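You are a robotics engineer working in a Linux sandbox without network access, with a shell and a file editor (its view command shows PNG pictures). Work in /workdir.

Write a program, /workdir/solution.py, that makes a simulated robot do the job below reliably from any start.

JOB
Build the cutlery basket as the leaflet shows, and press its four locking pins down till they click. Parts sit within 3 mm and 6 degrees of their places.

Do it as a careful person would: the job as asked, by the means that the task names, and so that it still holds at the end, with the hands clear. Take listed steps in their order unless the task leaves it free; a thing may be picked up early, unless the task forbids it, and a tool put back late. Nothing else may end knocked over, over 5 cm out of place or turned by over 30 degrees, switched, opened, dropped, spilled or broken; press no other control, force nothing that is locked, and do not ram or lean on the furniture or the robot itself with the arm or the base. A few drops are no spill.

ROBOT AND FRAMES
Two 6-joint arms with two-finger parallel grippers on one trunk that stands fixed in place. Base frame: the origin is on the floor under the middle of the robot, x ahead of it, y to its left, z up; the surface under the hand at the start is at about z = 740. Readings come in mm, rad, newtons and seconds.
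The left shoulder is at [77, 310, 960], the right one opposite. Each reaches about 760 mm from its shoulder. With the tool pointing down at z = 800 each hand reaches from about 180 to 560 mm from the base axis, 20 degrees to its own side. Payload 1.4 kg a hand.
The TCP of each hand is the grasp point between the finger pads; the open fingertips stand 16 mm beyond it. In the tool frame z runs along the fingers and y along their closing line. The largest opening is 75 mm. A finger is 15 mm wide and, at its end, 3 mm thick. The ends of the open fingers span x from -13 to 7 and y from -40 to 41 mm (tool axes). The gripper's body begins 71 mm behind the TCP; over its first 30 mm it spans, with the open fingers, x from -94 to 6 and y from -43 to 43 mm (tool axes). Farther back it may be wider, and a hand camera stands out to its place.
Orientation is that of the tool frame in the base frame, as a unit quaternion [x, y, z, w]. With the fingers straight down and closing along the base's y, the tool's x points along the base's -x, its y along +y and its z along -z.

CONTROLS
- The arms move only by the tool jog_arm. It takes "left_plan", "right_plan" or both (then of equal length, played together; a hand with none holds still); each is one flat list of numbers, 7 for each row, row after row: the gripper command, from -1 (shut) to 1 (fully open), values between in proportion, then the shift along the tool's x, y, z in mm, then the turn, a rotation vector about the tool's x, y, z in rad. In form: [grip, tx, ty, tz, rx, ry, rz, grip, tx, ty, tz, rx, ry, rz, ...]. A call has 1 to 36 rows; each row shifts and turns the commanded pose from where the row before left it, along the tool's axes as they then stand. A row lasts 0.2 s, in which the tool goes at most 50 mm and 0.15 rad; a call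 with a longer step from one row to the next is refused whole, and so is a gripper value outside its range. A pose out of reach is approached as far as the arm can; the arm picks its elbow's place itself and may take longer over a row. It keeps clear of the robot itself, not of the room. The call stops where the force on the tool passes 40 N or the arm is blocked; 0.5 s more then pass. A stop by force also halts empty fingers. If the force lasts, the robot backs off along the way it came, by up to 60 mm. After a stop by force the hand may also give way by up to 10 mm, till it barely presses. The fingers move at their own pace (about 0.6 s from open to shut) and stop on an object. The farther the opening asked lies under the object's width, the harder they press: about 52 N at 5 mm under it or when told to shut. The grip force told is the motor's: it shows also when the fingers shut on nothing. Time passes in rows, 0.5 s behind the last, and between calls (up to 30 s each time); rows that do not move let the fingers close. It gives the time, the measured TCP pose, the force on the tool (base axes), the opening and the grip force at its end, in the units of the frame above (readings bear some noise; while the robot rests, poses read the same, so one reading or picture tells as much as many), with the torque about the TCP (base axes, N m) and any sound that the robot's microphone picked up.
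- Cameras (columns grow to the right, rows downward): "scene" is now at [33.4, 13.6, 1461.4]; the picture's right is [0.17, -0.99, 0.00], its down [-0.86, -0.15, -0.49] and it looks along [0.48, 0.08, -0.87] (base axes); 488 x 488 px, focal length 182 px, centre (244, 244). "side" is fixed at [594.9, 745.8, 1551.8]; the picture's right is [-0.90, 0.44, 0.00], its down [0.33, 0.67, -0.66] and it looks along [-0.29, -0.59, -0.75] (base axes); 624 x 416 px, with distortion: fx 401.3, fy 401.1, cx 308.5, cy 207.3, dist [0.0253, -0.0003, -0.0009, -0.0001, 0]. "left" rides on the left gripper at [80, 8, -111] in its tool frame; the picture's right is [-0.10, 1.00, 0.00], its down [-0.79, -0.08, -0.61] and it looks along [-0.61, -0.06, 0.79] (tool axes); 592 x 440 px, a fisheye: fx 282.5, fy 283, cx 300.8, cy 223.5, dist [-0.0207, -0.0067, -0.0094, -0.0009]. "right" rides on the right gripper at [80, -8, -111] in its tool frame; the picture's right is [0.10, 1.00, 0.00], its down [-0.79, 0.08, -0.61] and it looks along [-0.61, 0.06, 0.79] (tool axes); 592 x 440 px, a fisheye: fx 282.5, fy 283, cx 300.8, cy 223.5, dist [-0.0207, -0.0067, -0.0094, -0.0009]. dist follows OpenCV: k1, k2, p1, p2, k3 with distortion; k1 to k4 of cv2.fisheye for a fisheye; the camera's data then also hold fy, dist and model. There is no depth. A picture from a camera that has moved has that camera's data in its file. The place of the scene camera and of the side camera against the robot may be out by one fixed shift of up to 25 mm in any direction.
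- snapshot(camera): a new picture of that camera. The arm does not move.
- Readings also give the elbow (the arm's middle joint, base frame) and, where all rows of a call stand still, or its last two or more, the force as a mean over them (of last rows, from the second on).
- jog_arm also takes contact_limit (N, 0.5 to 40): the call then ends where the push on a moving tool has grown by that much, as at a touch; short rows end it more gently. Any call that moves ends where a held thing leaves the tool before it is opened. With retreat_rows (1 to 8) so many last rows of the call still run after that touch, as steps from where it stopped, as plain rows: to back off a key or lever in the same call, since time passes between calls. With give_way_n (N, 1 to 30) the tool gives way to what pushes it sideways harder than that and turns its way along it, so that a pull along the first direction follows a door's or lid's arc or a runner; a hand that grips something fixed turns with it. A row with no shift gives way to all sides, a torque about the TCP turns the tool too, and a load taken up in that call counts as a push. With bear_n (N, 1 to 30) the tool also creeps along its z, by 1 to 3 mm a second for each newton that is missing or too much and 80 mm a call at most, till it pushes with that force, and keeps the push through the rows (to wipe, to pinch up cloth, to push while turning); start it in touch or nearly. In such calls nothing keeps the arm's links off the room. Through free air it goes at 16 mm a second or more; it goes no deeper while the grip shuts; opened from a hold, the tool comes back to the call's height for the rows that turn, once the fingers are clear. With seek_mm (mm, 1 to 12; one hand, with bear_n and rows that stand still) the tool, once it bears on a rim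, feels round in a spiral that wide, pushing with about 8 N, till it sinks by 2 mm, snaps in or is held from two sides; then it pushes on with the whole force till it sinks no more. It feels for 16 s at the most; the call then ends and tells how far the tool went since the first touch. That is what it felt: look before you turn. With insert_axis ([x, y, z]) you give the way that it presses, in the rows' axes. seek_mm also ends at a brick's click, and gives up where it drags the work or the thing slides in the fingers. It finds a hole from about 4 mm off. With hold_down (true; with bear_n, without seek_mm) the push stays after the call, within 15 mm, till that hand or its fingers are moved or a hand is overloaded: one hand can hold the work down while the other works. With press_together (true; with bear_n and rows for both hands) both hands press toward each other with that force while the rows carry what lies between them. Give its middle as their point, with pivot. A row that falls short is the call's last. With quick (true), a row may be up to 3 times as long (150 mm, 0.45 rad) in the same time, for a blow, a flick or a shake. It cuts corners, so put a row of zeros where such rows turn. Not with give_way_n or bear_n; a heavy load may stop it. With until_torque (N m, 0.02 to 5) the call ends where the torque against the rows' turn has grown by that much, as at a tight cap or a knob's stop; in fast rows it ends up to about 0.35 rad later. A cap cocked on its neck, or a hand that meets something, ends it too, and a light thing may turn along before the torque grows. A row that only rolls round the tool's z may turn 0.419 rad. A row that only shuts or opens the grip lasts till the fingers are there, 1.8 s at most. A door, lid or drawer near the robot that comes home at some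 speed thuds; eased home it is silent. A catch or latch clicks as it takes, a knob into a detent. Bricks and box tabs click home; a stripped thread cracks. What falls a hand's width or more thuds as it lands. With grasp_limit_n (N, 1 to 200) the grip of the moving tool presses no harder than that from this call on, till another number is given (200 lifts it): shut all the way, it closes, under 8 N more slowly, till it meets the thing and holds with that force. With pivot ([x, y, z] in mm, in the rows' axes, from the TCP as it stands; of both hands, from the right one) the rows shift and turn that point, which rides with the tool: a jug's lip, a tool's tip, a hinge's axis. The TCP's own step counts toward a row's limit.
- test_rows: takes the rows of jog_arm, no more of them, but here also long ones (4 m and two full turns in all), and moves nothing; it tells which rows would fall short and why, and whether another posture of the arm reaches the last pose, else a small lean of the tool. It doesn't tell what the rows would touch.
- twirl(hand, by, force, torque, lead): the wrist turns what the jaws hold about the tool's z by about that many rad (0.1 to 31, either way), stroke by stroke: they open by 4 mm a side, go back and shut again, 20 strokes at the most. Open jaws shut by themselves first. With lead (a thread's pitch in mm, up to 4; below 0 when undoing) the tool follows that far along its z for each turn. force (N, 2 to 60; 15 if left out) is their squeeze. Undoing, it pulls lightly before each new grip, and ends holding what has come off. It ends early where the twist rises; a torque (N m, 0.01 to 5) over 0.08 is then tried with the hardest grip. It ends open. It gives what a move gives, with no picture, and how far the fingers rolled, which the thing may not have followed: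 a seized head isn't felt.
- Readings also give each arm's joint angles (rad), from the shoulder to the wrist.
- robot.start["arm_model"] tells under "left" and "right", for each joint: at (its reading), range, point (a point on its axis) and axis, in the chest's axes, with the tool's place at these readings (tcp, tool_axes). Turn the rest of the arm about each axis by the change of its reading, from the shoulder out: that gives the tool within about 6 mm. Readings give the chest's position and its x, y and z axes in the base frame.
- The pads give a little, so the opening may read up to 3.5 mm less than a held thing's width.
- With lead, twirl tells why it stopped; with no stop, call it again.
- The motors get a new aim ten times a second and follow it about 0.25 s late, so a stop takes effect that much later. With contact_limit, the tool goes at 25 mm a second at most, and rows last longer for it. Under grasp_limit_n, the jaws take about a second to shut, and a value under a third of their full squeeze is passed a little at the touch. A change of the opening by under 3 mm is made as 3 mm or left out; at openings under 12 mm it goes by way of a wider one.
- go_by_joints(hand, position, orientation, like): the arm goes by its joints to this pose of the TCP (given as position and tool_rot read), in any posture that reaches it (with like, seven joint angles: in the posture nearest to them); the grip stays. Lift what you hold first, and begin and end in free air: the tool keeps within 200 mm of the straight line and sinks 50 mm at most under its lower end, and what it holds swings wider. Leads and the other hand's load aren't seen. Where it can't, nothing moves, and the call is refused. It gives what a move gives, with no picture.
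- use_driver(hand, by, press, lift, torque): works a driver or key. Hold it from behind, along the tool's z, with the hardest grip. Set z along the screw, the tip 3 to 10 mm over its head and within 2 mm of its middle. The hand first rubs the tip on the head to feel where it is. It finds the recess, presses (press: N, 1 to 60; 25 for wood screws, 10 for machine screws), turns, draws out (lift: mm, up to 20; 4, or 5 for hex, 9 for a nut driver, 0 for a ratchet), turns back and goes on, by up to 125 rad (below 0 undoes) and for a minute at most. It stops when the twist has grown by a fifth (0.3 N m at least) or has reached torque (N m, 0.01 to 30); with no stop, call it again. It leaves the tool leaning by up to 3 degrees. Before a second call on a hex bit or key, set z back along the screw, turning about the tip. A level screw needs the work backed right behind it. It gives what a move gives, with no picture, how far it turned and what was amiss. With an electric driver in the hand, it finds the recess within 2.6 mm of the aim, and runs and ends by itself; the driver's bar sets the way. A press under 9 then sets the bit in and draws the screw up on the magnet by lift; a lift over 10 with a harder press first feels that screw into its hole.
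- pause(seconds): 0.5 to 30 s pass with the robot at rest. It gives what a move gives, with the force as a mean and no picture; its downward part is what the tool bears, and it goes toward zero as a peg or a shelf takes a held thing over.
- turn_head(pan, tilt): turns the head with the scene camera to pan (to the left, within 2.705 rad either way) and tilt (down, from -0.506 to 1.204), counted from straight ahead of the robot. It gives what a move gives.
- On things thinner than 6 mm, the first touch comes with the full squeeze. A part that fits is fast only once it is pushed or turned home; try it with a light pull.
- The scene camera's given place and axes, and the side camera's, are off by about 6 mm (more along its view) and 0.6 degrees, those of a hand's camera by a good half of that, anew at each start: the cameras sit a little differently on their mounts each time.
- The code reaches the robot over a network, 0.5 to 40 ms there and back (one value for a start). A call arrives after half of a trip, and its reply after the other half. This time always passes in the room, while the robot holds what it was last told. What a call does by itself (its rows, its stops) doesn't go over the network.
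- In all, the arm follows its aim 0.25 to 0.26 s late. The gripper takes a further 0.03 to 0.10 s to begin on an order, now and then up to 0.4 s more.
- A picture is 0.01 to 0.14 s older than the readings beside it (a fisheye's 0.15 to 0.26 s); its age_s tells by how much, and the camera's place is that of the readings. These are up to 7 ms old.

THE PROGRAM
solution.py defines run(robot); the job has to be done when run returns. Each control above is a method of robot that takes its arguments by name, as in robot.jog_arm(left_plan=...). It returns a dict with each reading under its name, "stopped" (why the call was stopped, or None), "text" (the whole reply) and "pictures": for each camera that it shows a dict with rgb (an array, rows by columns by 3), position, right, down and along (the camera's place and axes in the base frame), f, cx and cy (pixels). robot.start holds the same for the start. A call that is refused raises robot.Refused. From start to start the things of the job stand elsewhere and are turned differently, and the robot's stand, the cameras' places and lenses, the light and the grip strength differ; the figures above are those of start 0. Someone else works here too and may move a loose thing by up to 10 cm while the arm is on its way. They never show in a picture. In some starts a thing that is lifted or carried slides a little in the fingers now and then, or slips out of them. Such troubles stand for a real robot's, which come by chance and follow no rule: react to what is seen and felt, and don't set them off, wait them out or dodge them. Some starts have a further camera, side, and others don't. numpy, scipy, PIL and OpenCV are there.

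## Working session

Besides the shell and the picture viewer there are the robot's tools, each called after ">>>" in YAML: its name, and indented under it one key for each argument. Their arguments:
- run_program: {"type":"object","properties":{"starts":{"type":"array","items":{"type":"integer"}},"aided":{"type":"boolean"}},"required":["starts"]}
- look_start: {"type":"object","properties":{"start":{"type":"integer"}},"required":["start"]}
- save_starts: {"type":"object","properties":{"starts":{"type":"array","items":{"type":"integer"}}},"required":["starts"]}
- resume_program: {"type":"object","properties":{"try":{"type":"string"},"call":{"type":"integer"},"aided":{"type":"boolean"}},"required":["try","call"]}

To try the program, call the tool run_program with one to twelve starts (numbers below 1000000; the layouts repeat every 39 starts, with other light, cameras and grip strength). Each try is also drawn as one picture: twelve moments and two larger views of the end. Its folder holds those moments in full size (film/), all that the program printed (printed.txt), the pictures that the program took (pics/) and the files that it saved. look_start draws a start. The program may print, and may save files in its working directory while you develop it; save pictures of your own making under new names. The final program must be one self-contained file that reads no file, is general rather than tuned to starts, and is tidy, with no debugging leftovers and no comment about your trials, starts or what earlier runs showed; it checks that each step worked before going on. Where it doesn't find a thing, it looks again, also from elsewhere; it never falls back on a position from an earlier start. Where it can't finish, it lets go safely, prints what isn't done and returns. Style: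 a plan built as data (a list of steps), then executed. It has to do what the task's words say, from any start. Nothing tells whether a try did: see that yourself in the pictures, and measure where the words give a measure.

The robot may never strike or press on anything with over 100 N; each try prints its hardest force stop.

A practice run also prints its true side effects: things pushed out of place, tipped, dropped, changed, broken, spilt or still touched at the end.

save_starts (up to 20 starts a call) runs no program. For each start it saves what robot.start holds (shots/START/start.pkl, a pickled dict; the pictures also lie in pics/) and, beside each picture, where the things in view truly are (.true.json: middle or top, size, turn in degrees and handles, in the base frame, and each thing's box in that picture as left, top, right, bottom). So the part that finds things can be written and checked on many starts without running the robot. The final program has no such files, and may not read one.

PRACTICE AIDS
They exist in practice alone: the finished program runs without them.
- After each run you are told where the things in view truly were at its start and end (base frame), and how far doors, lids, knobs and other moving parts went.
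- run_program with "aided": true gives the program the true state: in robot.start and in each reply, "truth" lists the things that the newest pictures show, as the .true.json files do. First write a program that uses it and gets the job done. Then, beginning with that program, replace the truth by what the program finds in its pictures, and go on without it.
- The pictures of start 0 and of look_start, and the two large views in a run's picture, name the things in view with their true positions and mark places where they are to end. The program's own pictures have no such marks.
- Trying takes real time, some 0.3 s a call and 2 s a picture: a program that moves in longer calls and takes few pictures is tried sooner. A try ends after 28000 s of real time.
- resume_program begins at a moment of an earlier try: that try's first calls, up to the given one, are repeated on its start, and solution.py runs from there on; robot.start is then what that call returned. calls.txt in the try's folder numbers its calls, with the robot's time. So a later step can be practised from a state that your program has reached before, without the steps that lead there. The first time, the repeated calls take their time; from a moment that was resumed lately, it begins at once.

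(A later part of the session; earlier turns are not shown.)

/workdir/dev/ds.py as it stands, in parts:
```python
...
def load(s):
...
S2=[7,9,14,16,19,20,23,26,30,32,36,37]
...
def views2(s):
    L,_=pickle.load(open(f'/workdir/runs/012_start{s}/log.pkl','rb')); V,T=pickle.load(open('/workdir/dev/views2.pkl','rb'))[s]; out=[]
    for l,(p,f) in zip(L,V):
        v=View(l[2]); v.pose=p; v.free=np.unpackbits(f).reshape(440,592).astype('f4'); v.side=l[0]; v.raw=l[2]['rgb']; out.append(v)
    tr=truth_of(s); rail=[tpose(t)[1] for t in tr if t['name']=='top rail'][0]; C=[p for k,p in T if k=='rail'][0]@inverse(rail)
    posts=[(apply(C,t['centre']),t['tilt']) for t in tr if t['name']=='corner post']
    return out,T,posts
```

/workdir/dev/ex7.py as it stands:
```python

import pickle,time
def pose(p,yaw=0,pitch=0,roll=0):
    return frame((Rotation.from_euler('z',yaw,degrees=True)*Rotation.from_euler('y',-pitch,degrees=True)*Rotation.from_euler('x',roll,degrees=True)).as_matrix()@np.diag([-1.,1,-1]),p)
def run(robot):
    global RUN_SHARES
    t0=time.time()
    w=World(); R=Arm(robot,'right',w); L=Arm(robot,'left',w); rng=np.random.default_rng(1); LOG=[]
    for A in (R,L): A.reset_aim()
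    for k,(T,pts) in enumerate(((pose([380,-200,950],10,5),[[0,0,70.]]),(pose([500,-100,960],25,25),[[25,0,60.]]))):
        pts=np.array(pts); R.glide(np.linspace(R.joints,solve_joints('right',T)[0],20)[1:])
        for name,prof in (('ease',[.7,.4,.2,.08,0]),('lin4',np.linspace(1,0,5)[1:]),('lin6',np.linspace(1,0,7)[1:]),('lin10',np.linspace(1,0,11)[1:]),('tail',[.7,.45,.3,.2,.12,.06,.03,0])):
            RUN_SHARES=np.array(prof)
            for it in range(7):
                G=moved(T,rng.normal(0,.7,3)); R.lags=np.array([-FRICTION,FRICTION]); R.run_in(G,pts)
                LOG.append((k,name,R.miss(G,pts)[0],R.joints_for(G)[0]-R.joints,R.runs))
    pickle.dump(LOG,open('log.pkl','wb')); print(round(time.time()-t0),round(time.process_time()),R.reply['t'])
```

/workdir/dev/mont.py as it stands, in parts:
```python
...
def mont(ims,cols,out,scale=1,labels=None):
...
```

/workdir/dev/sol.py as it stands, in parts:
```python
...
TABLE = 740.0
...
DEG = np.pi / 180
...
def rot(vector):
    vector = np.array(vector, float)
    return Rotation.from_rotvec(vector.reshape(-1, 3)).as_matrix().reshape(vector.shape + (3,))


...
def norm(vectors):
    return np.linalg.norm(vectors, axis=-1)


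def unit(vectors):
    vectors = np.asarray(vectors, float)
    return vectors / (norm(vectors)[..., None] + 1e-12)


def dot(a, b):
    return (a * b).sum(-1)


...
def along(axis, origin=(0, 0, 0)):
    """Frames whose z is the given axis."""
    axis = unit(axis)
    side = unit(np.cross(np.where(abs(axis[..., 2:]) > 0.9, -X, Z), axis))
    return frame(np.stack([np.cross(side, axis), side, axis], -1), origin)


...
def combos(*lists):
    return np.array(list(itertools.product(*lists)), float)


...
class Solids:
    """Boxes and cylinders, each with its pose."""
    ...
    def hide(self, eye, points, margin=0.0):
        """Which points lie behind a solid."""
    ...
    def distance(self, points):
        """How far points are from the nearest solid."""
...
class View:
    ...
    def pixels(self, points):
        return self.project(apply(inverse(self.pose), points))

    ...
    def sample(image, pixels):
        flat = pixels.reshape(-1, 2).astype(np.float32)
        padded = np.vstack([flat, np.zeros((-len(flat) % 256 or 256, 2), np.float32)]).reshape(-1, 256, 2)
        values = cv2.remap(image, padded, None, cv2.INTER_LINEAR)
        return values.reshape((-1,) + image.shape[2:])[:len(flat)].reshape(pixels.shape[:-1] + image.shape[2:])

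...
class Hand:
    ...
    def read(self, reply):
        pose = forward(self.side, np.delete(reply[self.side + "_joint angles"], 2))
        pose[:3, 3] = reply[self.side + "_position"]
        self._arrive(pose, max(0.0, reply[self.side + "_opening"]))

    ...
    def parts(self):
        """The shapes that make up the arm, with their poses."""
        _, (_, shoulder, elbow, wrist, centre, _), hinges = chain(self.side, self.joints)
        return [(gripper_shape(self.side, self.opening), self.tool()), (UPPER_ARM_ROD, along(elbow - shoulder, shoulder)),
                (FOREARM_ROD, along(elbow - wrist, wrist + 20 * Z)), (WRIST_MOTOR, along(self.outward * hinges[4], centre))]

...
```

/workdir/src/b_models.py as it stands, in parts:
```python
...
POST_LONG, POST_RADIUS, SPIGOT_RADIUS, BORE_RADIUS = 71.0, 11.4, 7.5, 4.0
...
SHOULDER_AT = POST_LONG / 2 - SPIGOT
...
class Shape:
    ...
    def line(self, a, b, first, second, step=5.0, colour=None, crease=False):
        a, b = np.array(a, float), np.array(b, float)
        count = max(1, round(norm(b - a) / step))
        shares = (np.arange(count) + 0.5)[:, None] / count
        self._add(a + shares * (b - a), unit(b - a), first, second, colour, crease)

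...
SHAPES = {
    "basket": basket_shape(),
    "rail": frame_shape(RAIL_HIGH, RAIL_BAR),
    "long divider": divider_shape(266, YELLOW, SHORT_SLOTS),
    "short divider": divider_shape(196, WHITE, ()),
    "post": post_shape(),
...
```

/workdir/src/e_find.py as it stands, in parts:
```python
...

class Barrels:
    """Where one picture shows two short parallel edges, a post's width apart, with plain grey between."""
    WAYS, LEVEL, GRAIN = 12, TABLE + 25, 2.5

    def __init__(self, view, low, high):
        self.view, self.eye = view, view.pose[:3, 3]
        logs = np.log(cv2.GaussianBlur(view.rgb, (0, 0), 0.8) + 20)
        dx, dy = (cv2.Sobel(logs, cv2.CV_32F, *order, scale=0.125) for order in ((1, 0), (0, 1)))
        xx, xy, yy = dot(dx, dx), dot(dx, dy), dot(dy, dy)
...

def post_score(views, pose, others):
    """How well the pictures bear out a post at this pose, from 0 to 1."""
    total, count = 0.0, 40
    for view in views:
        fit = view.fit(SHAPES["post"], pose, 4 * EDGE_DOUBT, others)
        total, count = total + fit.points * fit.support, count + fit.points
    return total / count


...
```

```bash
cd /workdir; ls -la dev; cat dev/log.py dev/ex6.py dev/ds.py dev/fake.py dev/build.sh; cat dev/t13.py; cat tr2.py
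```

```text
total 36112
drwxr-xr-x 2 agent agent     4096 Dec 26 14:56 .
drwxr-xr-x 8 agent agent     4096 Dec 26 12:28 ..
-rw-r--r-- 1 agent agent     1976 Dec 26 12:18 Ts.pkl
-rw-r--r-- 1 agent agent     1976 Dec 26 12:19 Ts2.pkl
-rw-r--r-- 1 agent agent     1976 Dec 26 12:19 Ts3.pkl
-rw-r--r-- 1 agent agent     2776 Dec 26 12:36 arm0.py
-rwxr-xr-x 1 agent agent      131 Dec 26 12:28 build.sh
-rw-r--r-- 1 agent agent     2870 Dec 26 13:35 ds.py
-rw-r--r-- 1 agent agent     2889 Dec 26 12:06 ex0.py
-rw-r--r-- 1 agent agent     1675 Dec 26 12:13 ex1.py
-rw-r--r-- 1 agent agent     1761 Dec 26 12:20 ex2.py
-rw-r--r-- 1 agent agent     1580 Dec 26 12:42 ex3.py
-rw-r--r-- 1 agent agent     3188 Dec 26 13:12 ex4.py
-rw-r--r-- 1 agent agent     1607 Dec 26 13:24 ex5.py
-rw-r--r-- 1 agent agent      422 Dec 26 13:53 ex6.py
-rw-r--r-- 1 agent agent     1200 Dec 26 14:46 ex7.py
-rw-r--r-- 1 agent agent     1890 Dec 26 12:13 exlib.py
-rw-r--r-- 1 agent agent     1773 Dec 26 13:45 fake.py
-rw-r--r-- 1 agent agent     9667 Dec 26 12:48 fing.pkl
-rw-r--r-- 1 agent agent     1252 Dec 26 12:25 fing0.py
-rw-r--r-- 1 agent agent     3712 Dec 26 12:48 fing1.py
-rw-r--r-- 1 agent agent     1890 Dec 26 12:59 found.pkl
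-rw-r--r-- 1 agent agent     4176 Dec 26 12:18 geo0.py
-rw-r--r-- 1 agent agent     1645 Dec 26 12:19 geo1.py
-rw-r--r-- 1 agent agent     1275 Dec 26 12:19 geo2.py
-rw-r--r-- 1 agent agent     2126 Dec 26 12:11 kin.py
-rw-r--r-- 1 agent agent     3950 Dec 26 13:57 log.py
-rw-r--r-- 1 agent agent      819 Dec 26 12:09 mont.py
-rw-r--r-- 1 agent agent     9161 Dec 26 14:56 posts2.pkl
-rw-r--r-- 1 agent agent    88155 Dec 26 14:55 sol.py
-rw-r--r-- 1 agent agent 24442913 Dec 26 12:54 t1.pkl
-rw-r--r-- 1 agent agent     1594 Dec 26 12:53 t1.py
-rw-r--r-- 1 agent agent     1232 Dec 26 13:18 t10.py
-rw-r--r-- 1 agent agent     1646 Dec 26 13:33 t11.py
-rw-r--r-- 1 agent agent     1305 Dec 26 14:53 t12.py
-rw-r--r-- 1 agent agent      727 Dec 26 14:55 t13.py
-rw-r--r-- 1 agent agent     1412 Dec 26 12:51 t2.py
-rw-r--r-- 1 agent agent      772 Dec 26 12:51 t3.py
-rw-r--r-- 1 agent agent     2007 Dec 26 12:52 t4.py
-rw-r--r-- 1 agent agent      745 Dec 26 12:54 t5.py
-rw-r--r-- 1 agent agent      753 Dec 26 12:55 t6.py
-rw-r--r-- 1 agent agent     1393 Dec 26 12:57 t7.py
-rw-r--r-- 1 agent agent      714 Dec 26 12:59 t8.py
-rw-r--r-- 1 agent agent      737 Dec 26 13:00 t9.py
-rw-r--r-- 1 agent agent     1285 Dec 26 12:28 t_kin.py
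-rw-r--r-- 1 agent agent  6712366 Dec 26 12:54 views.pkl
-rw-r--r-- 1 agent agent  5531878 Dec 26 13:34 views2.pkl


# ---- dev logging
import pickle,time,traceback,sys
np.set_printoptions(precision=1,suppress=True,linewidth=220)
_F=open('log.txt','w',buffering=1); _S={'t':0,'n':0,'call':0}
def log(*a): print(f"[{_S['t']:.0f}|{_S['call']}]",*a,file=_F)
def _draw(view,w,gamma=.7):
    im=(255*(np.clip(view.rgb[...,::-1],0,255)/255)**gamma).astype('u1').copy()
    for t in w.things:
        if t.fit is None or not t.fit.points: continue
        px=view.outline(t.shape,t.pose,w.solids([t,view.hand]),view.free)[0]
        col=(0,255,0) if t.fit.used else (255,0,255)
        for p in px: im[int(p[1]+.5),int(p[0]+.5)]=col
    return im
def _wrap(cls,name,after=None,before=None):
    f=getattr(cls,name)
    def g(s,*a,**k):
        if before: before(s,*a,**k)
        r=f(s,*a,**k)
        if after: after(s,r,*a,**k)
        return r
    setattr(cls,name,g)
class Spy:
    def __init__(s,r): s.r=r; s.start=r.start; s.Refused=getattr(r,'Refused',Exception)
    def __getattr__(s,n):
        def f(**k):
            _S['call']+=1
            r=getattr(s.r,n)(**k); _S['t']=r.get('t',_S['t']); _S['truth']=r.get('truth',_S.get('truth'))
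            if n!='snapshot':
                odd=[l for l in r['text'].split('\n') if l.strip() and not l.startswith(('t:','left_','right_','chest','head pan','left joints allow','right joints allow'))]
                odd=[l for l in odd if l not in _S.setdefault('seen',set()) or 'ound' in l or 'short' in l]
                for l in odd: _S['seen'].add(l); log('  TEXT',l[:200])
            return r
        return f
def _tag(t): return t.kind.split()[0][:2]+('T' if 'tray' in t.kind else '')
def _look(s,v,arm):
    _S['n']+=1; cv2.imwrite(f"v{_S['n']:03d}.jpg",_draw(v,s.world),[1,88])
    log(f"  v{_S['n']} {arm.side[0]}",' '.join(f"{_tag(t)}{'*' if t.hand else ''}:{t.fit.points}/{t.fit.support:.2f}{'' if t.fit.used else '!'}"+(f"({norm(t.fit.step[:3]):.1f})" if t.fit.used and norm(t.fit.step[:3])>1 else '') for t in s.world.things if t.fit and t.fit.points>20 and (t.hand or t.kind=='basket' or not t.fit.used or norm(t.fit.step[:3])>1.5)))
    if hasattr(s,'focus'): s.focus()
_wrap(Worker,'look',_look)
def _run(A,r,goal,points,beyond=0):
    m=A.miss(moved(goal,-beyond*Z),points); log('  run',beyond,m[0],m[-1] if len(m)>1 else '','lag',((A.lags[(A.runs<0).astype(int),np.arange(6)])*1000).round().astype(int),'err',(1000*(A.joints_for(moved(goal,-beyond*Z))[0]-A.joints)).round().astype(int),'run',(-1000*A.runs).round().astype(int))
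_wrap(Arm,'run_in',_run)
_wrap(Arm,'push',lambda A,r,f,p,**k: log('  push',f,apply(A.tool(),p),'F',np.array(A.reply[A.side+'_contact_force'])))
_wrap(Arm,'grip',lambda A,r,g: log('  grip',g,round(A.opening,1),A.reply[A.side+'_grasp_force']))
def _take(s,arm,t,grip,gap):
    T=t.pose@grip; log('TAKE',t.kind,arm.side,'at',t.place,'tool z',T[:3,2].round(2).tolist(),'grip',grip[:3,3],gap,'q',arm.joints_for(T)[0])
    s.focus=lambda:None
_wrap(Worker,'take',None,_take)
def _true(s,t):
    tr=_S.get('truth') or []; b=[x for x in tr if x['name']=='cutlery basket']; c=[x for x in tr if x['name'].endswith(t.kind)]
    if not b or not c: return ''
    mid={'post':0,'pin':49,'rail':7}.get(t.kind,38); est=apply(t.pose,mid*Z)-apply(s.basket.pose,35*Z)
    c=min(c,key=lambda x:norm(np.array(x['centre'])-b[0]['centre']-est))
    return f"true-est {np.array(c['centre'])-b[0]['centre']-est} tilt {c['tilt']}"
def _fit(s,arm,t,seat,gap):
    log('FIT',t.kind,'seat',seat.pose[:3,3])
    def focus():
        d=inverse(seat.pose)@t.pose; P=HANDLING[t.kind].points*(1 if d[2,2]>0 else -1); p=apply(d,P)
        if len(P)>1: p=p-P*np.sign(d[0,0])
        else: p=p-HANDLING[t.kind].points
        if abs(p[:,:2]).max()<30: log('     rel',p[0],p[-1] if len(p)>1 else np.degrees(d[:2,2]),'inhand',t.own_pose[:3,3] if t.hand else '',_true(s,t))
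    s.focus=focus
_wrap(Worker,'fit_in',None,_fit)
_wrap(Worker,'press',None,lambda s,t,spot,f: log('PRESS',t.kind,apply(t.pose,spot),f))

def run(robot):
    J=Job(Spy(robot)); t0=time.time()
    try:
        J.survey(); J.bring_basket()
        for k,n in (('long divider',2),('short divider',3),('post',4),('rail',1),('pin',4)):
            for i in range(n): J.install(k,i)
        for p in J.world.of('pin'): J.press(p,PIN_LONG*Z,30)
    except Exception as e:
        log(traceback.format_exc()); print(repr(e))
    print(_S['t'],_S['n'],time.time()-t0)
import sys,glob,pickle,time,json
sys.path.insert(0,'/workdir/dev')
import sol
from sol import *
from mont import mont
np.set_printoptions(precision=2,suppress=True,linewidth=200)
def truth_of(s):
    tr={}
    out=[]
    for f in sorted(glob.glob(f'/workdir/shots/{s}/pics/*.true.json')):
        for t in json.load(open(f))['things']:
            k=(t['name'],tuple(t['centre']))
            if k not in tr: tr[k]=t
    return list(tr.values())
def tpose(t):
    n=t['name']; c=np.array(t['centre']); y=np.radians(t['yaw'])
    if n=='cutlery basket': return 'basket',at(c[0],c[1],740,y)
    if n=='top rail': return 'rail',at(c[0],c[1],744,y)
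    if 'divider' in n and 'tray' not in n: return n,at(c[0],c[1],744,y)
    if 'tray' in n: return n,at(c[0],c[1],740,y+np.pi/2)
    if n=='locking pin': return 'pin',at(c[0],c[1],c[2]-49)
    if n=='corner post': return 'post',at(*c)
    return None,None
def draw(view,w,things=None,scale=1,gamma=.7):
    im=cv2.resize((255*(np.clip(view.rgb[...,::-1],0,255)/255)**gamma).astype('u1'),None,fx=scale,fy=scale,interpolation=cv2.INTER_CUBIC)
    for t in things or w.things:
        px=view.outline(t.shape,t.pose,w.solids([t]),view.free)[0]
        col=(0,255,0) if t.fit and t.fit.used else (255,0,255)
        for p in px: 
            x,y=int((p[0]+.5)*scale),int((p[1]+.5)*scale); im[y:y+1+(scale>1),x:x+1+(scale>1)]=col
    return im
STARTS=[1,2,4,5,6,9,10,12,18,24,28,34]
def load(s):
    L,tr=pickle.load(open(f'/workdir/runs/006_start{s}/log.pkl','rb'))
    st=dict(L[0][3]); st['pictures']={}
    w=World()
    hands={}
    for side in ('right','left'):
        l=[l for l in L if l[1]==side][0]; st=dict(l[3]); st['pictures']=l[2]['pictures']
        hands[side]=Hand(side,w,st)
    return L[1:],w,hands
def views(s):
    L,_=pickle.load(open(f'/workdir/runs/006_start{s}/log.pkl','rb')); V,T=pickle.load(open('/workdir/dev/views.pkl','rb'))[s]; out=[]
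    for l,(p,f) in zip(L[1:],V):
        v=View(l[2]['pictures'][l[1]]); v.pose=p; v.free=np.unpackbits(f).reshape(440,592).astype('f4'); v.side=l[1]; v.raw=l[2]['pictures'][l[1]]['rgb']; out.append(v)
    return out,T
S2=[7,9,14,16,19,20,23,26,30,32,36,37]
def load2(s):
    L,st=pickle.load(open(f'/workdir/runs/012_start{s}/log.pkl','rb')); w=World()
    return L,w,{k:Hand(k,w,st) for k in ('right','left')}
def views2(s):
    L,_=pickle.load(open(f'/workdir/runs/012_start{s}/log.pkl','rb')); V,T=pickle.load(open('/workdir/dev/views2.pkl','rb'))[s]; out=[]
    for l,(p,f) in zip(L,V):
        v=View(l[2]); v.pose=p; v.free=np.unpackbits(f).reshape(440,592).astype('f4'); v.side=l[0]; v.raw=l[2]['rgb']; out.append(v)
    tr=truth_of(s); rail=[tpose(t)[1] for t in tr if t['name']=='top rail'][0]; C=[p for k,p in T if k=='rail'][0]@inverse(rail)
    posts=[(apply(C,t['centre']),t['tilt']) for t in tr if t['name']=='corner post']
    return out,T,posts
"""An ideal stand-in for the robot, for planning tests."""
import sys,pickle; sys.path.insert(0,'/workdir/dev')
from sol import *
class Fake:
    def __init__(s,start):
        s.start=pickle.load(open(f'/workdir/shots/{start}/start.pkl','rb')); s.t=0; s.open={'left':75,'right':75}
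        s.T={k:forward(k,np.delete(s.start[k+'_joint angles'],2)) for k in s.open}
        from ds import truth_of
        s.start['truth']=truth_of(start)
    def reply(s):
        r={'stopped':None,'text':'','t':round(s.t,1)}
        for k,T in s.T.items(): r.update({k+'_position':T[:3,3].copy(),k+'_joint angles':np.insert(solve_joints(k,T)[0],2,0),k+'_opening':s.open[k]})
        return r
    def go_by_joints(s,**k): return s.reply()
    def snapshot(s,camera): return {'pictures':s.start['pictures']}
    def jog_arm(s,**k):
        for side in s.T:
            if side+'_plan' in k:
                for r in np.reshape(k[side+'_plan'],(-1,7)):
                    assert norm(r[1:4])<=50 and norm(r[4:])<=.15
                    s.T[side]=nudged(s.T[side],r[1:]); s.open[side]=37.5*(r[0]+1); s.t+=.2
        s.t+=.5; return s.reply()
def true_job(s):
    from ds import truth_of,tpose
    J=Job(Fake(s)); w=J.world
    for t in truth_of(s):
        k,P=tpose(t)
        if k and k not in ('rail tray','pin','divider tray'): w.add(k,P,np.ones(6))
    J.basket,J.rail=w.of('basket')[0],w.of('rail')[0]
    J.rail_tray=w.add('rail tray',J.rail.pose@at(0,0,-4),np.ones(6))
    w.add('divider tray',sorted(w.of('short divider'),key=lambda t:t.place[1])[0].pose@at(0,0,-4),np.ones(6))
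    for x in RACK_HOLES: w.add('pin',J.rail_tray.pose@at(x,PIN_RACK_Y,8),np.ones(6))
    w.add('leaflet',at(J.rail.place[0]+215,J.basket.place[1]-60,747)@turned(Y*LEAFLET_LEAN),np.ones(6))
    return J
#!/bin/bash
cd /workdir; cat src/[a-z]_*.py > dev/sol.py; cp dev/sol.py solution.py; for f in "$@"; do cat $f >> solution.py; done
from ds import *
OUT={}
for s in S2:
    V,T,posts=views2(s); others=Solids([(SHAPES[k],p) for k,p in T]); OUT[s]=[]
    for c,tilt in posts:
        near=sorted((v for v in V if v.sample(v.free,v.pixels(c))>.5),key=lambda v:norm(v.pose[:3,3]-c))[:5]
        sc=[]
        for az in range(0,360,12) if tilt>5 else [0]:
            pose,_=fit_alone(near,SHAPES['post'],along(rot(Z*az*DEG)@rot(Y*tilt*DEG)@Z,c),np.array([1.5,1.5,2,.05,.05,1e-3]),others,1)
            sc.append((post_score(near,pose,others),pose))
        b=max(sc,key=lambda x:x[0]); OUT[s].append((b[1],b[0],tilt,abs(c[2]-784)<1.2 and tilt<4))
    print(s,[(round(x[1],2),x[2],'rack' if x[3] else '') for x in OUT[s]])
pickle.dump(OUT,open('posts2.pkl','wb'))
import json,glob,sys
import numpy as np
for s in (map(int,sys.argv[1:]) if sys.argv[1:] else range(39)):
    th={}
    for f in glob.glob(f'shots/{s}/pics/*.true.json'):
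        for t in json.load(open(f))['things']:
            th[(t['name'],tuple(t['centre']))]=t
    T=list(th.values())
    g=lambda n:[t for t in T if t['name']==n]
    b=g('cutlery basket')[0]; r=g('top rail')[0]; d=sorted(g('short divider'),key=lambda t:t['centre'][1]); L=g('long divider')
    print(s,'B',b['centre'][:2],b['yaw'],'R',r['centre'],r['yaw'],'D',d[0]['centre'][:2],d[0]['yaw'],len(d),len(L),len(g('locking pin')),'cams',len(glob.glob(f'shots/{s}/pics/*.png')))
    a=np.radians(r['yaw']); R=np.array([[np.cos(a),np.sin(a)],[-np.sin(a),np.cos(a)]])
    print('      ',[ (tuple(int(v) for v in R@(np.array(t['centre'][:2])-r['centre'][:2])),int(t['centre'][2]),t['tilt']) for t in g('corner post')], [t['tilt'] for t in g('locking pin')])
```

```bash
cd /workdir; python3 tr2.py | awk 'NR%2==1{printf "%s R%s%s ", $1, $7,$8} NR%2==0{sub(/\[[0-9., ]*\]$/,""); print}' | sed 's/  */ /g'; cat dev/t12.py dev/mont.py dev/ex5.py
```

```text
0 R[435.0,-240.0, [((-75, 27), 784, 0), ((112, 156), 780, 36), ((25, 27), 784, 0), ((158, 147), 775, 0)] 
1 R[435.0,-340.0, [((-75, 27), 784, 0), ((-25, 27), 784, 0), ((25, 27), 784, 0), ((82, 79), 765, 116)] 
2 R[333.0,-286.0, [((-74, 26), 784, 0), ((120, 150), 775, 0), ((24, 27), 784, 0), ((124, 45), 771, 126)] 
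3 R[476.0,-398.0, [((-74, 26), 784, 0), ((-43, 151), 782, 25), ((25, 27), 784, 0), ((74, 27), 784, 0)] 
4 R[441.0,-246.0, [((-74, 26), 784, 0), ((-60, 163), 751, 90), ((160, 174), 751, 90), ((129, 171), 751, 90)] 
5 R[335.0,-290.0, [((-75, 27), 784, 0), ((26, 166), 751, 90), ((-28, -77), 764, 114), ((156, 145), 775, 0)] 
6 R[440.0,-358.0, [((-75, 27), 784, 0), ((107, 163), 775, 0), ((200, 118), 766, 52), ((-168, 107), 786, 0)] 
7 R[490.0,-290.0, [((-75, 27), 784, 0), ((22, 79), 765, 116), ((78, 170), 751, 90), ((74, 27), 784, 0)] 
8 R[377.0,-273.0, [((-74, 26), 784, 0), ((97, 59), 759, 103), ((25, 26), 784, 0), ((75, 27), 784, 0)] 
9 R[535.0,-340.0, [((-126, -25), 772, 121), ((-79, 79), 765, 116), ((-117, 96), 769, 90), ((201, 116), 766, 52)] 
10 R[472.0,-399.0, [((-75, 26), 784, 0), ((38, 149), 775, 0), ((183, -10), 775, 0), ((-101, 74), 764, 113)] 
11 R[518.0,-285.0, [((-75, 26), 784, 0), ((-25, 27), 784, 0), ((-55, 79), 765, 116), ((75, 27), 784, 0)] 
12 R[381.0,-238.0, [((-75, 27), 784, 0), ((-25, 27), 784, 0), ((202, -66), 751, 90), ((202, 131), 763, 59)] 
13 R[335.0,-240.0, [((-75, 27), 784, 0), ((-25, 27), 784, 0), ((18, 144), 775, 0), ((85, 168), 751, 90)] 
14 R[378.0,-395.0, [((-74, 26), 784, 0), ((2, 152), 751, 90), ((25, 27), 784, 0), ((203, 97), 763, 60)] 
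15 R[486.0,-279.0, [((-75, 26), 784, 0), ((-25, 27), 784, 0), ((25, 27), 784, 0), ((201, 117), 766, 54)] 
16 R[494.0,-476.0, [((-74, 26), 784, 0), ((-64, 171), 751, 90), ((-23, 180), 775, 0), ((75, 26), 784, 0)] 
17 R[381.0,-446.0, [((-74, 26), 784, 0), ((-25, 26), 784, 0), ((131, 153), 782, 21), ((75, 27), 784, 0)] 
18 R[491.0,-468.0, [((-74, 27), 784, 0), ((205, 41), 759, 68), ((206, 118), 751, 90), ((75, 26), 784, 0)] 
19 R[318.0,-266.0, [((-76, 25), 784, 0), ((183, 92), 775, 0), ((195, 31), 775, 0), ((138, 183), 775, 0)] 
20 R[323.0,-386.0, [((-75, 26), 784, 0), ((-25, 27), 784, 0), ((213, 6), 751, 90), ((182, 101), 775, 0)] 
21 R[433.0,-447.0, [((-74, 27), 784, 0), ((43, 148), 775, 0), ((25, 26), 784, 0), ((94, 149), 775, 0)] 
22 R[435.0,-390.0, [((-75, 27), 784, 0), ((-25, 27), 784, 0), ((2, 171), 751, 90), ((81, 171), 751, 90)] 
23 R[540.0,-401.0, [((-74, 26), 784, 0), ((-24, 26), 784, 0), ((131, 147), 775, 0), ((129, 21), 769, 90)] 
24 R[435.0,-340.0, [((-169, 36), 786, 0), ((-39, 155), 781, 28), ((25, 27), 784, 0), ((206, 15), 751, 90)] 
25 R[473.0,-402.0, [((-74, 27), 784, 0), ((-24, 26), 784, 0), ((99, 170), 751, 90), ((-19, 169), 751, 90)] 
26 R[535.0,-290.0, [((-75, 27), 784, 0), ((-25, 27), 784, 0), ((40, 165), 768, 48), ((-10, 144), 775, 0)] 
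27 R[491.0,-293.0, [((-75, 25), 784, 0), ((-40, 146), 775, 0), ((24, 27), 784, 0), ((74, 27), 784, 0)] 
28 R[492.0,-360.0, [((-74, 26), 784, 0), ((-176, 174), 751, 90), ((169, -55), 786, 0), ((75, 26), 784, 0)] 
29 R[321.0,-292.0, [((-75, 27), 784, 0), ((101, 173), 751, 90), ((136, 133), 786, 0), ((207, 17), 751, 90)] 
30 R[497.0,-236.0, [((-75, 26), 784, 0), ((-65, 170), 751, 90), ((84, 160), 776, 41), ((74, 26), 784, 0)] 
31 R[388.0,-344.0, [((-74, 26), 784, 0), ((-24, 26), 784, 0), ((-19, 78), 765, 116), ((195, -18), 751, 90)] 
32 R[426.0,-294.0, [((-74, 26), 784, 0), ((-86, 149), 775, 0), ((205, 59), 758, 71), ((204, 11), 758, 71)] 
33 R[383.0,-327.0, [((-75, 27), 784, 0), ((-26, 26), 784, 0), ((24, 27), 784, 0), ((183, 49), 775, 0)] 
34 R[493.0,-379.0, [((-74, 26), 784, 0), ((-126, 118), 755, 90), ((25, 27), 784, 0), ((204, 74), 759, 67)] 
35 R[470.0,-430.0, [((-75, 27), 784, 0), ((-25, 26), 784, 0), ((24, 27), 784, 0), ((183, 24), 775, 0)] 
36 R[367.0,-335.0, [((-75, 27), 784, 0), ((-47, 170), 751, 90), ((44, 163), 751, 90), ((19, 79), 765, 115)] 
37 R[485.0,-390.0, [((-75, 27), 784, 0), ((-92, 60), 759, 101), ((175, 142), 775, 0), ((71, 157), 751, 90)] 
38 R[373.0,-431.0, [((-75, 27), 784, 0), ((-25, 27), 784, 0), ((25, 27), 784, 0), ((75, 26), 784, 0)] 
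from ds import *
from fake import *
import sol
exec(open('ex7.py').read().split('def run')[0])
E=np.mean([[x[3]*1000 for x in pickle.load(open(f'/workdir/runs/015_start{s}/log.pkl','rb'))] for s in (38,77,116,155)],0)
np.set_printoptions(precision=0,linewidth=400)
print(E.reshape(10,7,6).mean(1).T)
for dt,dr in ((1,3),(1,4),(2,4),(0,4)):
    class F(Fake):
        def jog_arm(s,**k):
            r=np.reshape(k['right_plan'],(-1,7)).copy(); r[:,1:4]=r[:,1:4].round(dt); r[:,4:]=r[:,4:].round(dr)
            return Fake.jog_arm(s,right_plan=r)
    robot=F(38); w=World(); R=Arm(robot,'right',w); rng=np.random.default_rng(1); D=[]
    for k,(T,pts) in enumerate(((pose([380,-200,950],10,5),[[0,0,70.]]),(pose([500,-100,960],25,25),[[25,0,60.]]))):
        pts=np.array(pts); R.glide(np.linspace(R.joints,solve_joints('right',T)[0],20)[1:])
        for name,prof in (('ease',[.7,.4,.2,.08,0]),('lin4',np.linspace(1,0,5)[1:]),('lin6',np.linspace(1,0,7)[1:]),('lin10',np.linspace(1,0,11)[1:]),('tail',[.7,.45,.3,.2,.12,.06,.03,0])):
            sol.RUN_SHARES=np.array(prof)
            for it in range(7):
                G=moved(T,rng.normal(0,.7,3)); R.lags=np.array([-FRICTION,FRICTION]); R.run_in(G,pts); D.append(1000*(R.aim-R.joints))
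    print(dt,dr); print(np.array(D).reshape(10,7,6).mean(1).T)
import cv2,numpy as np,sys
def mont(ims,cols,out,scale=1,labels=None):
    ims=[cv2.imread(i) if isinstance(i,str) else i for i in ims]
    if scale!=1: ims=[cv2.resize(i,None,fx=scale,fy=scale,interpolation=cv2.INTER_CUBIC if scale>1 else cv2.INTER_AREA) for i in ims]
    h=max(i.shape[0] for i in ims); w=max(i.shape[1] for i in ims); rows=(len(ims)+cols-1)//cols
    o=np.zeros((h*rows,w*cols,3),np.uint8)
    for k,i in enumerate(ims):
        if i.ndim==2: i=cv2.cvtColor(i,cv2.COLOR_GRAY2BGR)
        y,x=k//cols*h,k%cols*w
        o[y:y+i.shape[0],x:x+i.shape[1]]=i
        if labels: cv2.putText(o,str(labels[k]),(x+3,y+14),0,0.5,(0,255,255),1)
    cv2.imwrite(out,o)
if __name__=='__main__':
    mont(sys.argv[4:],int(sys.argv[2]),sys.argv[1],float(sys.argv[3]),[a.split('/')[-1][:-4] for a in sys.argv[4:]])

import pickle,time
np.set_printoptions(precision=1,suppress=True,linewidth=200)
def run(robot):
    w=World(); R=Arm(robot,'right',w); L=Arm(robot,'left',w); LOG=[]
    tr={t['name']:t for t in robot.start['truth']}
    for A in (R,L): A.reset_aim()
    def look(A):
        s=robot.snapshot(camera=A.side); LOG.append((A.side,{k:v for k,v in A.reply.items() if k!='truth'},s['pictures'][A.side],s.get('truth')))
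    def solids(A,high,x):
        sh=Shape(DARK); sh.solid((0,-900,700),(1200,900,high))
        lf=Shape(DARK); lf.solid((0,-400,0),(30,400,300))
        o=L if A is R else R
        return Solids([(sh,np.eye(4)),(STAND,np.eye(4)),(lf,at(x,0,740)@turned(Y*LEAFLET_LEAN))]+o.parts())
    def see(A,p,d,high=850,x=530,**k):
        t=time.time(); S=solids(A,high,x); q=vantage(A,np.array([*p,760.]),S,d,**k)
        if q is None: print('no vantage',p); return
        t1=time.time(); path=way_to(A,q,S); t2=time.time(); A.glide(path); A.play([A.aim],2); look(A)
        print(A.side,p,q,A.camera()[:3,3],round(t1-t,2),round(t2-t1,2),A.reply['t'])
    def park(A,x=530): A.glide(way_to(A,np.array([-.75,0,1.55,1.3,1.57,0]),solids(A,850,x)))
    park(L)
    for p in ((330,-350),(500,-350),(500,-50),(350,-50)): see(R,p,330)
    park(R)
    for p in ((330,300),(500,300),(450,100)): see(L,p,330)
    park(L)
    r=tr['top rail']; T=at(*r['centre'],np.radians(r['yaw']))
    for p in ((-130,-30),(-130,150),(0,150),(30,40),(150,150),(190,50),(150,-50)):
        see(R,apply(T,[*p,0])[:2],270,835,r['centre'][0]+200)
    pickle.dump((LOG,{k:v for k,v in robot.start.items()}),open('log.pkl','wb'))
```

```bash
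cd /workdir/dev; cat > t14.py <<'E'
from ds import *
P=pickle.load(open('posts2.pkl','rb'))
ims=[]
for s in S2:
    V,T,_=views2(s)
    for pose,sc,tilt,rack in P[s]:
        if rack: continue
        c=pose[:3,3]
        near=sorted((v for v in V if v.sample(v.free,v.pixels(c))>.5),key=lambda v:norm(v.pose[:3,3]-c))[:4]
        row=[]
        for v in near:
            p=v.pixels(c); im=cv2.getRectSubPix(np.ascontiguousarray(v.raw[...,::-1]),(100,100),tuple(map(float,p)))
            im=(255*(im/255)**.8).astype('u1')
            cv2.putText(im,f'{s}:{tilt:.0f}',(2,10),0,.35,(0,255,0)); row.append(im)
        while len(row)<4: row.append(0*row[0])
        ims.append(np.hstack(row))
while len(ims)%4: ims.append(0*ims[0])
cv2.imwrite('/tmp/a.png',np.vstack([np.hstack(ims[i:i+4]) for i in range(0,len(ims),4)])); print(len(ims))
E
python3 t14.py
```

```text
32
```

View /tmp/a.png

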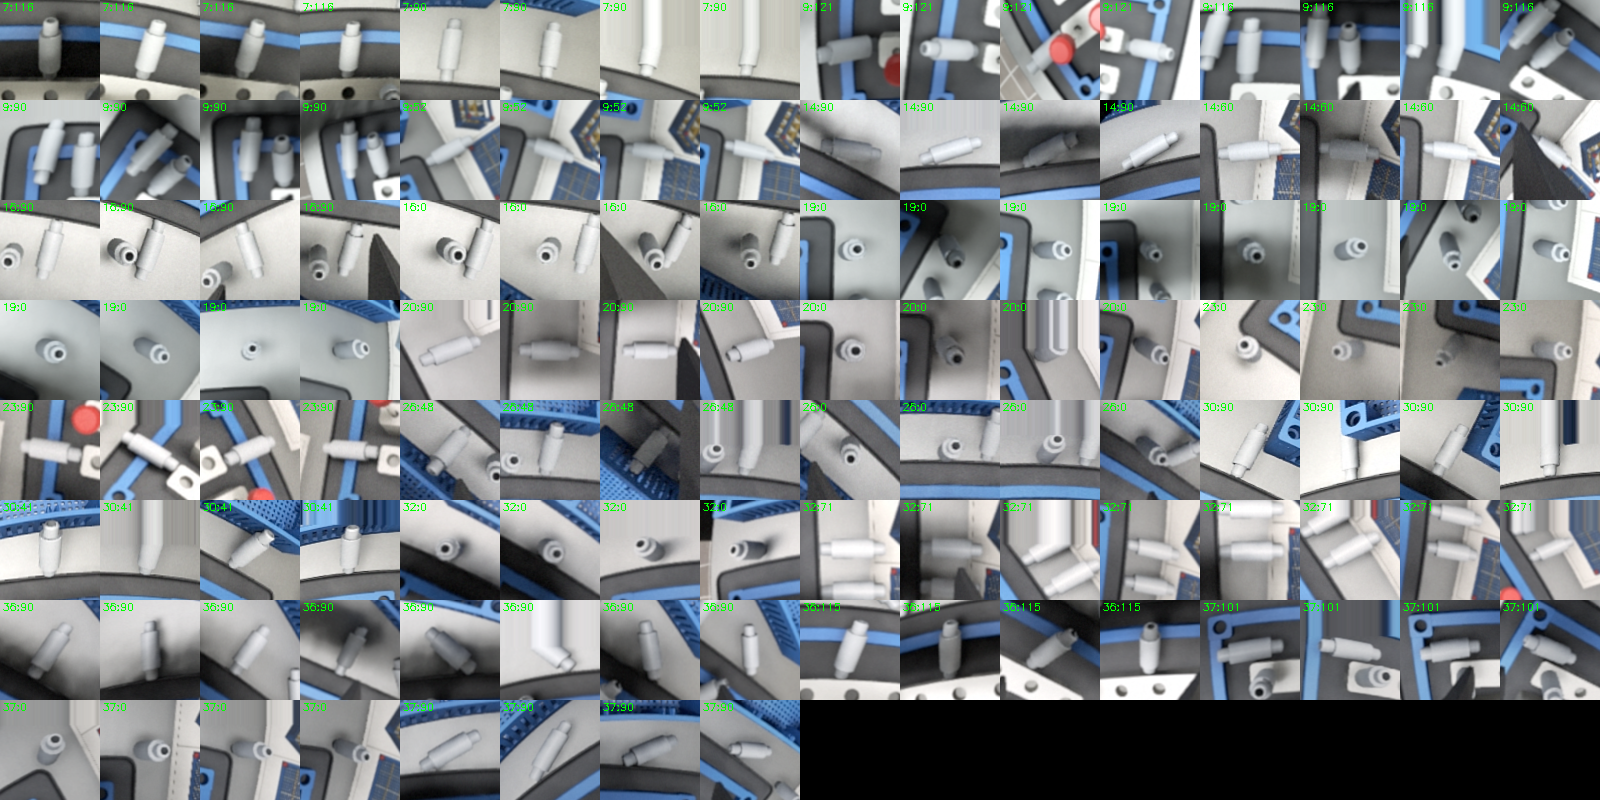

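```bash
cd /workdir; python3 - <<'E'
s=open('src/e_find.py').read()
a=s.index('class Barrels:'); b=s.index('def post_score(')
new='''def post_outlines(count=40):
    """A post's outline from 0 to 90 degrees off its axis: places and tangents, the eye lying toward its x and z."""
    shape, outlines = SHAPES["post"], []
    for angle in np.linspace(0, np.pi / 2, 10):
        eye = 300 * rot(angle * Y) @ Z
        rows = shape.outline(eye)
        rows = rows[~Solids([(shape, np.eye(4))]).hide(eye, rows[:, :3] + 0.4 * rows[:, 6:9] + eye / 200, -0.1)]
        lengths = np.cumsum(norm(np.cross(rows[:, 3:6], unit(eye))))
        outlines.append(rows[np.searchsorted(lengths, (np.arange(count) + 0.5) / count * lengths[-1]), :6])
    return np.array(outlines, np.float32)


POST_OUTLINES = post_outlines()


class Clues:
    """The edges in a picture that no known thing accounts for, and its plain grey parts."""

    def __init__(self, view, known, others):
        self.view, self.eye = view, view.pose[:3, 3]
        unexplained = np.ones(view.free.shape, np.uint8)
        for shape, pose in known:
            for pixel, normal in zip(*view.outline(shape, pose, others, view.free)[:2]):
                ends = np.rint(pixel + np.outer((-4, 4), normal[::-1] * [1, -1])).astype(int)
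                cv2.line(unexplained, *map(tuple, ends.tolist()), 0, 3)
        logs = np.log(cv2.GaussianBlur(view.rgb, (0, 0), 0.5) + 20)
        dx, dy = (cv2.Sobel(logs, cv2.CV_32F, *order, scale=0.125) for order in ((1, 0), (0, 1)))
        xx, xy, yy = dot(dx, dx), dot(dx, dy), dot(dy, dy)
        size = np.sqrt(xx + yy) + 1e-6
        edge = np.clip((size / cv2.blur(np.minimum(size, 0.06) + 0.02, (9, 9)) - 0.4) / 0.7, 0, 1) * view.free * unexplained
        self.field = cv2.GaussianBlur(np.dstack([(xx - yy) / size ** 2 * edge, 2 * xy / size ** 2 * edge, edge]), (0, 0), 0.8)
        self.grey = np.clip((0.36 - np.ptp(view.rgb, axis=-1) / (view.rgb.max(-1) + 20)) / 0.1, 0, 1) * view.free
        self.seen = cv2.erode(view.free, np.ones((21, 21)))
        self.busy = cv2.blur(edge * cv2.dilate(self.grey, np.ones((5, 5))), (31, 31)) * self.seen

    def support(self, centres, axes):
        """How much of a post's outline shows, for each of many poses."""
        sight = unit(self.eye - centres)
        cos = dot(axes, sight)
        axes = axes * np.where(cos < 0, -1, 1)[..., None]
        side = unit(np.cross(axes, sight))
        pixel = self.view.pixels(centres)
        slopes = np.stack([self.view.pixels(centres + way) - pixel for way in np.eye(3)], -2)
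        steps = (np.stack([np.cross(side, axes), side, axes], -2) @ slopes).astype(np.float32)
        outline = POST_OUTLINES[np.rint(np.arccos(np.minimum(abs(cos), 1)) / (10 * DEG)).astype(int)]
        pixel = pixel[..., None, :].astype(np.float32)
        field, run = self.view.sample(self.field, pixel + outline[..., :3] @ steps), outline[..., 3:] @ steps
        x, y = run[..., 0], run[..., 1]
        aligned = (field[..., 0] * (y * y - x * x) - field[..., 1] * 2 * x * y) / (x * x + y * y + 1e-9)
        inside = self.view.sample(self.grey, pixel + combos((0,), (-6, 6), (-18, 0, 18)) @ steps)
        return np.maximum(2.5 * aligned - 1.5 * field[..., 2], 0).mean(-1) * inside.mean(-1) ** 2

    def guesses(self, low, high, others, most=14):
        """Posts that would explain the picture, taking one end to rest on the table."""
        spots = combos(np.arange(low[0], high[0], 2.5), np.arange(low[1], high[1], 2.5), [TABLE + 26])
        spots = spots[self.view.sample(self.busy, self.view.pixels(spots)) > 0.1]
        spots = spots[~others.hide(self.eye, spots)]
        axes = np.array([rot(yaw * Z) @ rot(tilt * Y) @ Z for tilt in np.arange(0, 91, 13) * DEG
                         for yaw in np.linspace(0, 2 * np.pi, 1 + int(30 * np.sin(tilt)), endpoint=False)])
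        scores = np.vstack([np.zeros((0, len(axes)))] + [self.support(spots[i:i + 200, None], axes) for i in range(0, len(spots), 200)])
        axes = axes[scores.argmax(1)]
        best = peaks(scores.max(1), spots, axes, most)
        return spots[best], axes[best]


def peaks(scores, centres, axes, most):
    """The best of some posts, none of which overlap."""
    scores, chosen = scores.copy(), []
    while len(chosen) < most and scores.max(initial=0) > 0.05:
        chosen.append(scores.argmax())
        way = centres - centres[chosen[-1]]
        scores[(norm(way) < 24) & (norm(np.cross(way, axes[chosen[-1]])) < 11)] = 0
    return np.array(chosen, int)


def post_guesses(views, low, high, known, most=12):
    """Poses at which several pictures agree on a post."""
    others = Solids(known)
    clues = [Clues(view, known, others) for view in views]
    centres, axes, sights = [], [], []
    for each in clues:
        spots, ways = each.guesses(low, high, others)
        sight = (each.eye - spots) / (each.eye - spots)[:, 2:]
        centres.append(spots + sight * (TABLE + rest_height(ways) - spots[:, 2])[:, None])
        axes.append(ways)
        sights.append(sight)
    centres, axes, sights = map(np.vstack, (centres, axes, sights))
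    seen = np.array([each.view.sample(each.seen, each.view.pixels(centres)) * ~others.hide(each.eye, centres) for each in clues])
    dice, rows = np.random.default_rng(0), np.arange(len(centres))
    for spread in np.geomspace(1, 0.15, 8):
        shake = spread * dice.normal(size=(8, 70)) * (np.arange(70) > 0)
        tried_axes = unit(axes[:, None] + 0.12 * shake[:3].T)
        tried = centres[:, None] + 1.2 * shake[3:6].T + 4 * shake[6][:, None] * axes[:, None] + 9 * shake[7][:, None] * sights[:, None]
        scores = sum(each.support(tried, tried_axes) * sees[:, None] for each, sees in zip(clues, seen)) / (seen.sum(0)[:, None] + 0.7)
        above = tried[..., 2] - TABLE - rest_height(tried_axes)
        scores *= (above > -4) & (above < 25)
        centres, axes = tried[rows, scores.argmax(1)], tried_axes[rows, scores.argmax(1)]
    scores = scores.max(1) * (others.distance(centres) > 7)
    return [(scores[i], along(axes[i], centres[i])) for i in peaks(scores, centres, axes, most)]


def rest_height(axes):
    """How high a post's middle is over what its lowest point rests on."""
    sin, cos = norm(axes[..., :2]), abs(axes[..., 2])
    return np.maximum(POST_LONG / 2 * cos + (SPIGOT_RADIUS - 1.5) * sin, SHOULDER_AT * cos + POST_RADIUS * sin)


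'''
s=s[:a]+new+s[b:]
open('src/e_find.py','w').write(s)
E
dev/build.sh; cd dev; cat > t15.py <<'E'
from ds import *
P=pickle.load(open('posts2.pkl','rb'))
for s in (map(int,sys.argv[1:]) if sys.argv[1:] else S2):
    V,T,_=views2(s); V=V[7:]
    known=[(SHAPES[k],p) for k,p in T]+[(SHAPES['post'],p[0]) for p in P[s] if p[3]]
    rail=[p for k,p in T if k=='rail'][0][:3,3]
    t=time.time(); G=post_guesses(V,rail[:2]+[-210,-120],rail[:2]+[240,220],known)
    out=[]
    for sc,g in G:
        m=[p for p in P[s] if not p[3] and norm(p[0][:3,3]-g[:3,3])<12]
        out.append(f'{sc:.2f}'+(f'*({m[0][2]:.0f}:{norm(m[0][0][:3,3]-g[:3,3]):.0f}mm,{np.degrees(np.arccos(min(1,abs(m[0][0][:3,2]@g[:3,2])))):.0f})' if m else ''))
    print(s,len(V),sum(not p[3] for p in P[s]),f'{time.time()-t:.0f}s',' '.join(out),flush=True)
E
python3 t15.py
```

```text
7 7 2 14s 0.39*(90:3mm,5) 0.38*(116:2mm,4) 0.26 0.26 0.25 0.24 0.24 0.23 0.23 0.23 0.23 0.22
9 7 4 12s 0.38*(116:6mm,1) 0.31 0.31*(90:0mm,8) 0.30 0.28 0.28 0.28*(121:2mm,1) 0.27 0.27 0.27 0.26 0.26
14 7 2 13s 0.33*(90:4mm,2) 0.31 0.30 0.29 0.28 0.28 0.28 0.27 0.27 0.27 0.24 0.24
16 7 2 12s 0.37*(0:3mm,0) 0.33*(90:1mm,6) 0.26 0.26 0.25 0.24 0.24 0.23 0.23 0.23 0.23 0.23
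19 7 3 11s 0.38*(0:2mm,1) 0.37*(0:2mm,1) 0.34 0.29 0.29 0.27*(0:3mm,5) 0.27 0.27 0.27 0.25 0.24 0.24
20 7 2 13s 0.35 0.34*(90:1mm,3) 0.34 0.34 0.33 0.29 0.29 0.28 0.28 0.27 0.27 0.27
23 7 2 14s 0.29 0.29 0.28*(90:1mm,15) 0.28 0.27 0.26 0.23 0.22 0.22 0.22 0.21 0.21
26 7 2 15s 0.28*(48:1mm,3) 0.27 0.27 0.26 0.25 0.25 0.24 0.23 0.23 0.23 0.23 0.22
30 7 2 13s 0.30*(41:3mm,3) 0.27 0.26 0.25*(90:7mm,5) 0.25 0.24 0.23 0.22 0.22 0.22 0.21 0.21
32 7 3 14s 0.30*(0:2mm,1) 0.29 0.28 0.27*(71:11mm,6) 0.27 0.27 0.27 0.26 0.26 0.25 0.25 0.25
36 7 3 13s 0.40*(115:3mm,1) 0.34 0.32*(90:2mm,2) 0.30 0.29 0.29 0.29 0.28 0.27 0.27 0.26 0.26
37 7 3 12s 0.45*(101:2mm,1) 0.34*(90:3mm,4) 0.32 0.32*(0:3mm,1) 0.29 0.28 0.27 0.26 0.26 0.26 0.25 0.25
```

```bash
cd /workdir/dev; cat > t16.py <<'E'
from ds import *
P=pickle.load(open('posts2.pkl','rb'))
ims=[]
for s,i in ((20,12),(23,11),(32,12)):
    V,T,_=views2(s); v=V[i]
    known=[(SHAPES[k],p) for k,p in T]+[(SHAPES['post'],p[0]) for p in P[s] if p[3]]
    rail=[p for k,p in T if k=='rail'][0][:3,3]
    c=Clues(v,known,Solids(known)); im=np.ascontiguousarray(v.raw[...,::-1])
    G=post_guesses(V[7:],rail[:2]+[-210,-120],rail[:2]+[240,220],known)
    for sc,g in G:
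        for p in v.outline(SHAPES['post'],g,Solids([]),v.free)[0]: im[int(p[1]+.5),int(p[0]+.5)]=(0,0,255)
    ims+=[im,(255*c.field[...,2]).astype('u1')]
mont(ims,2,'/tmp/a.png',1.15)
E
python3 t16.py
```

```text
(no output)
```

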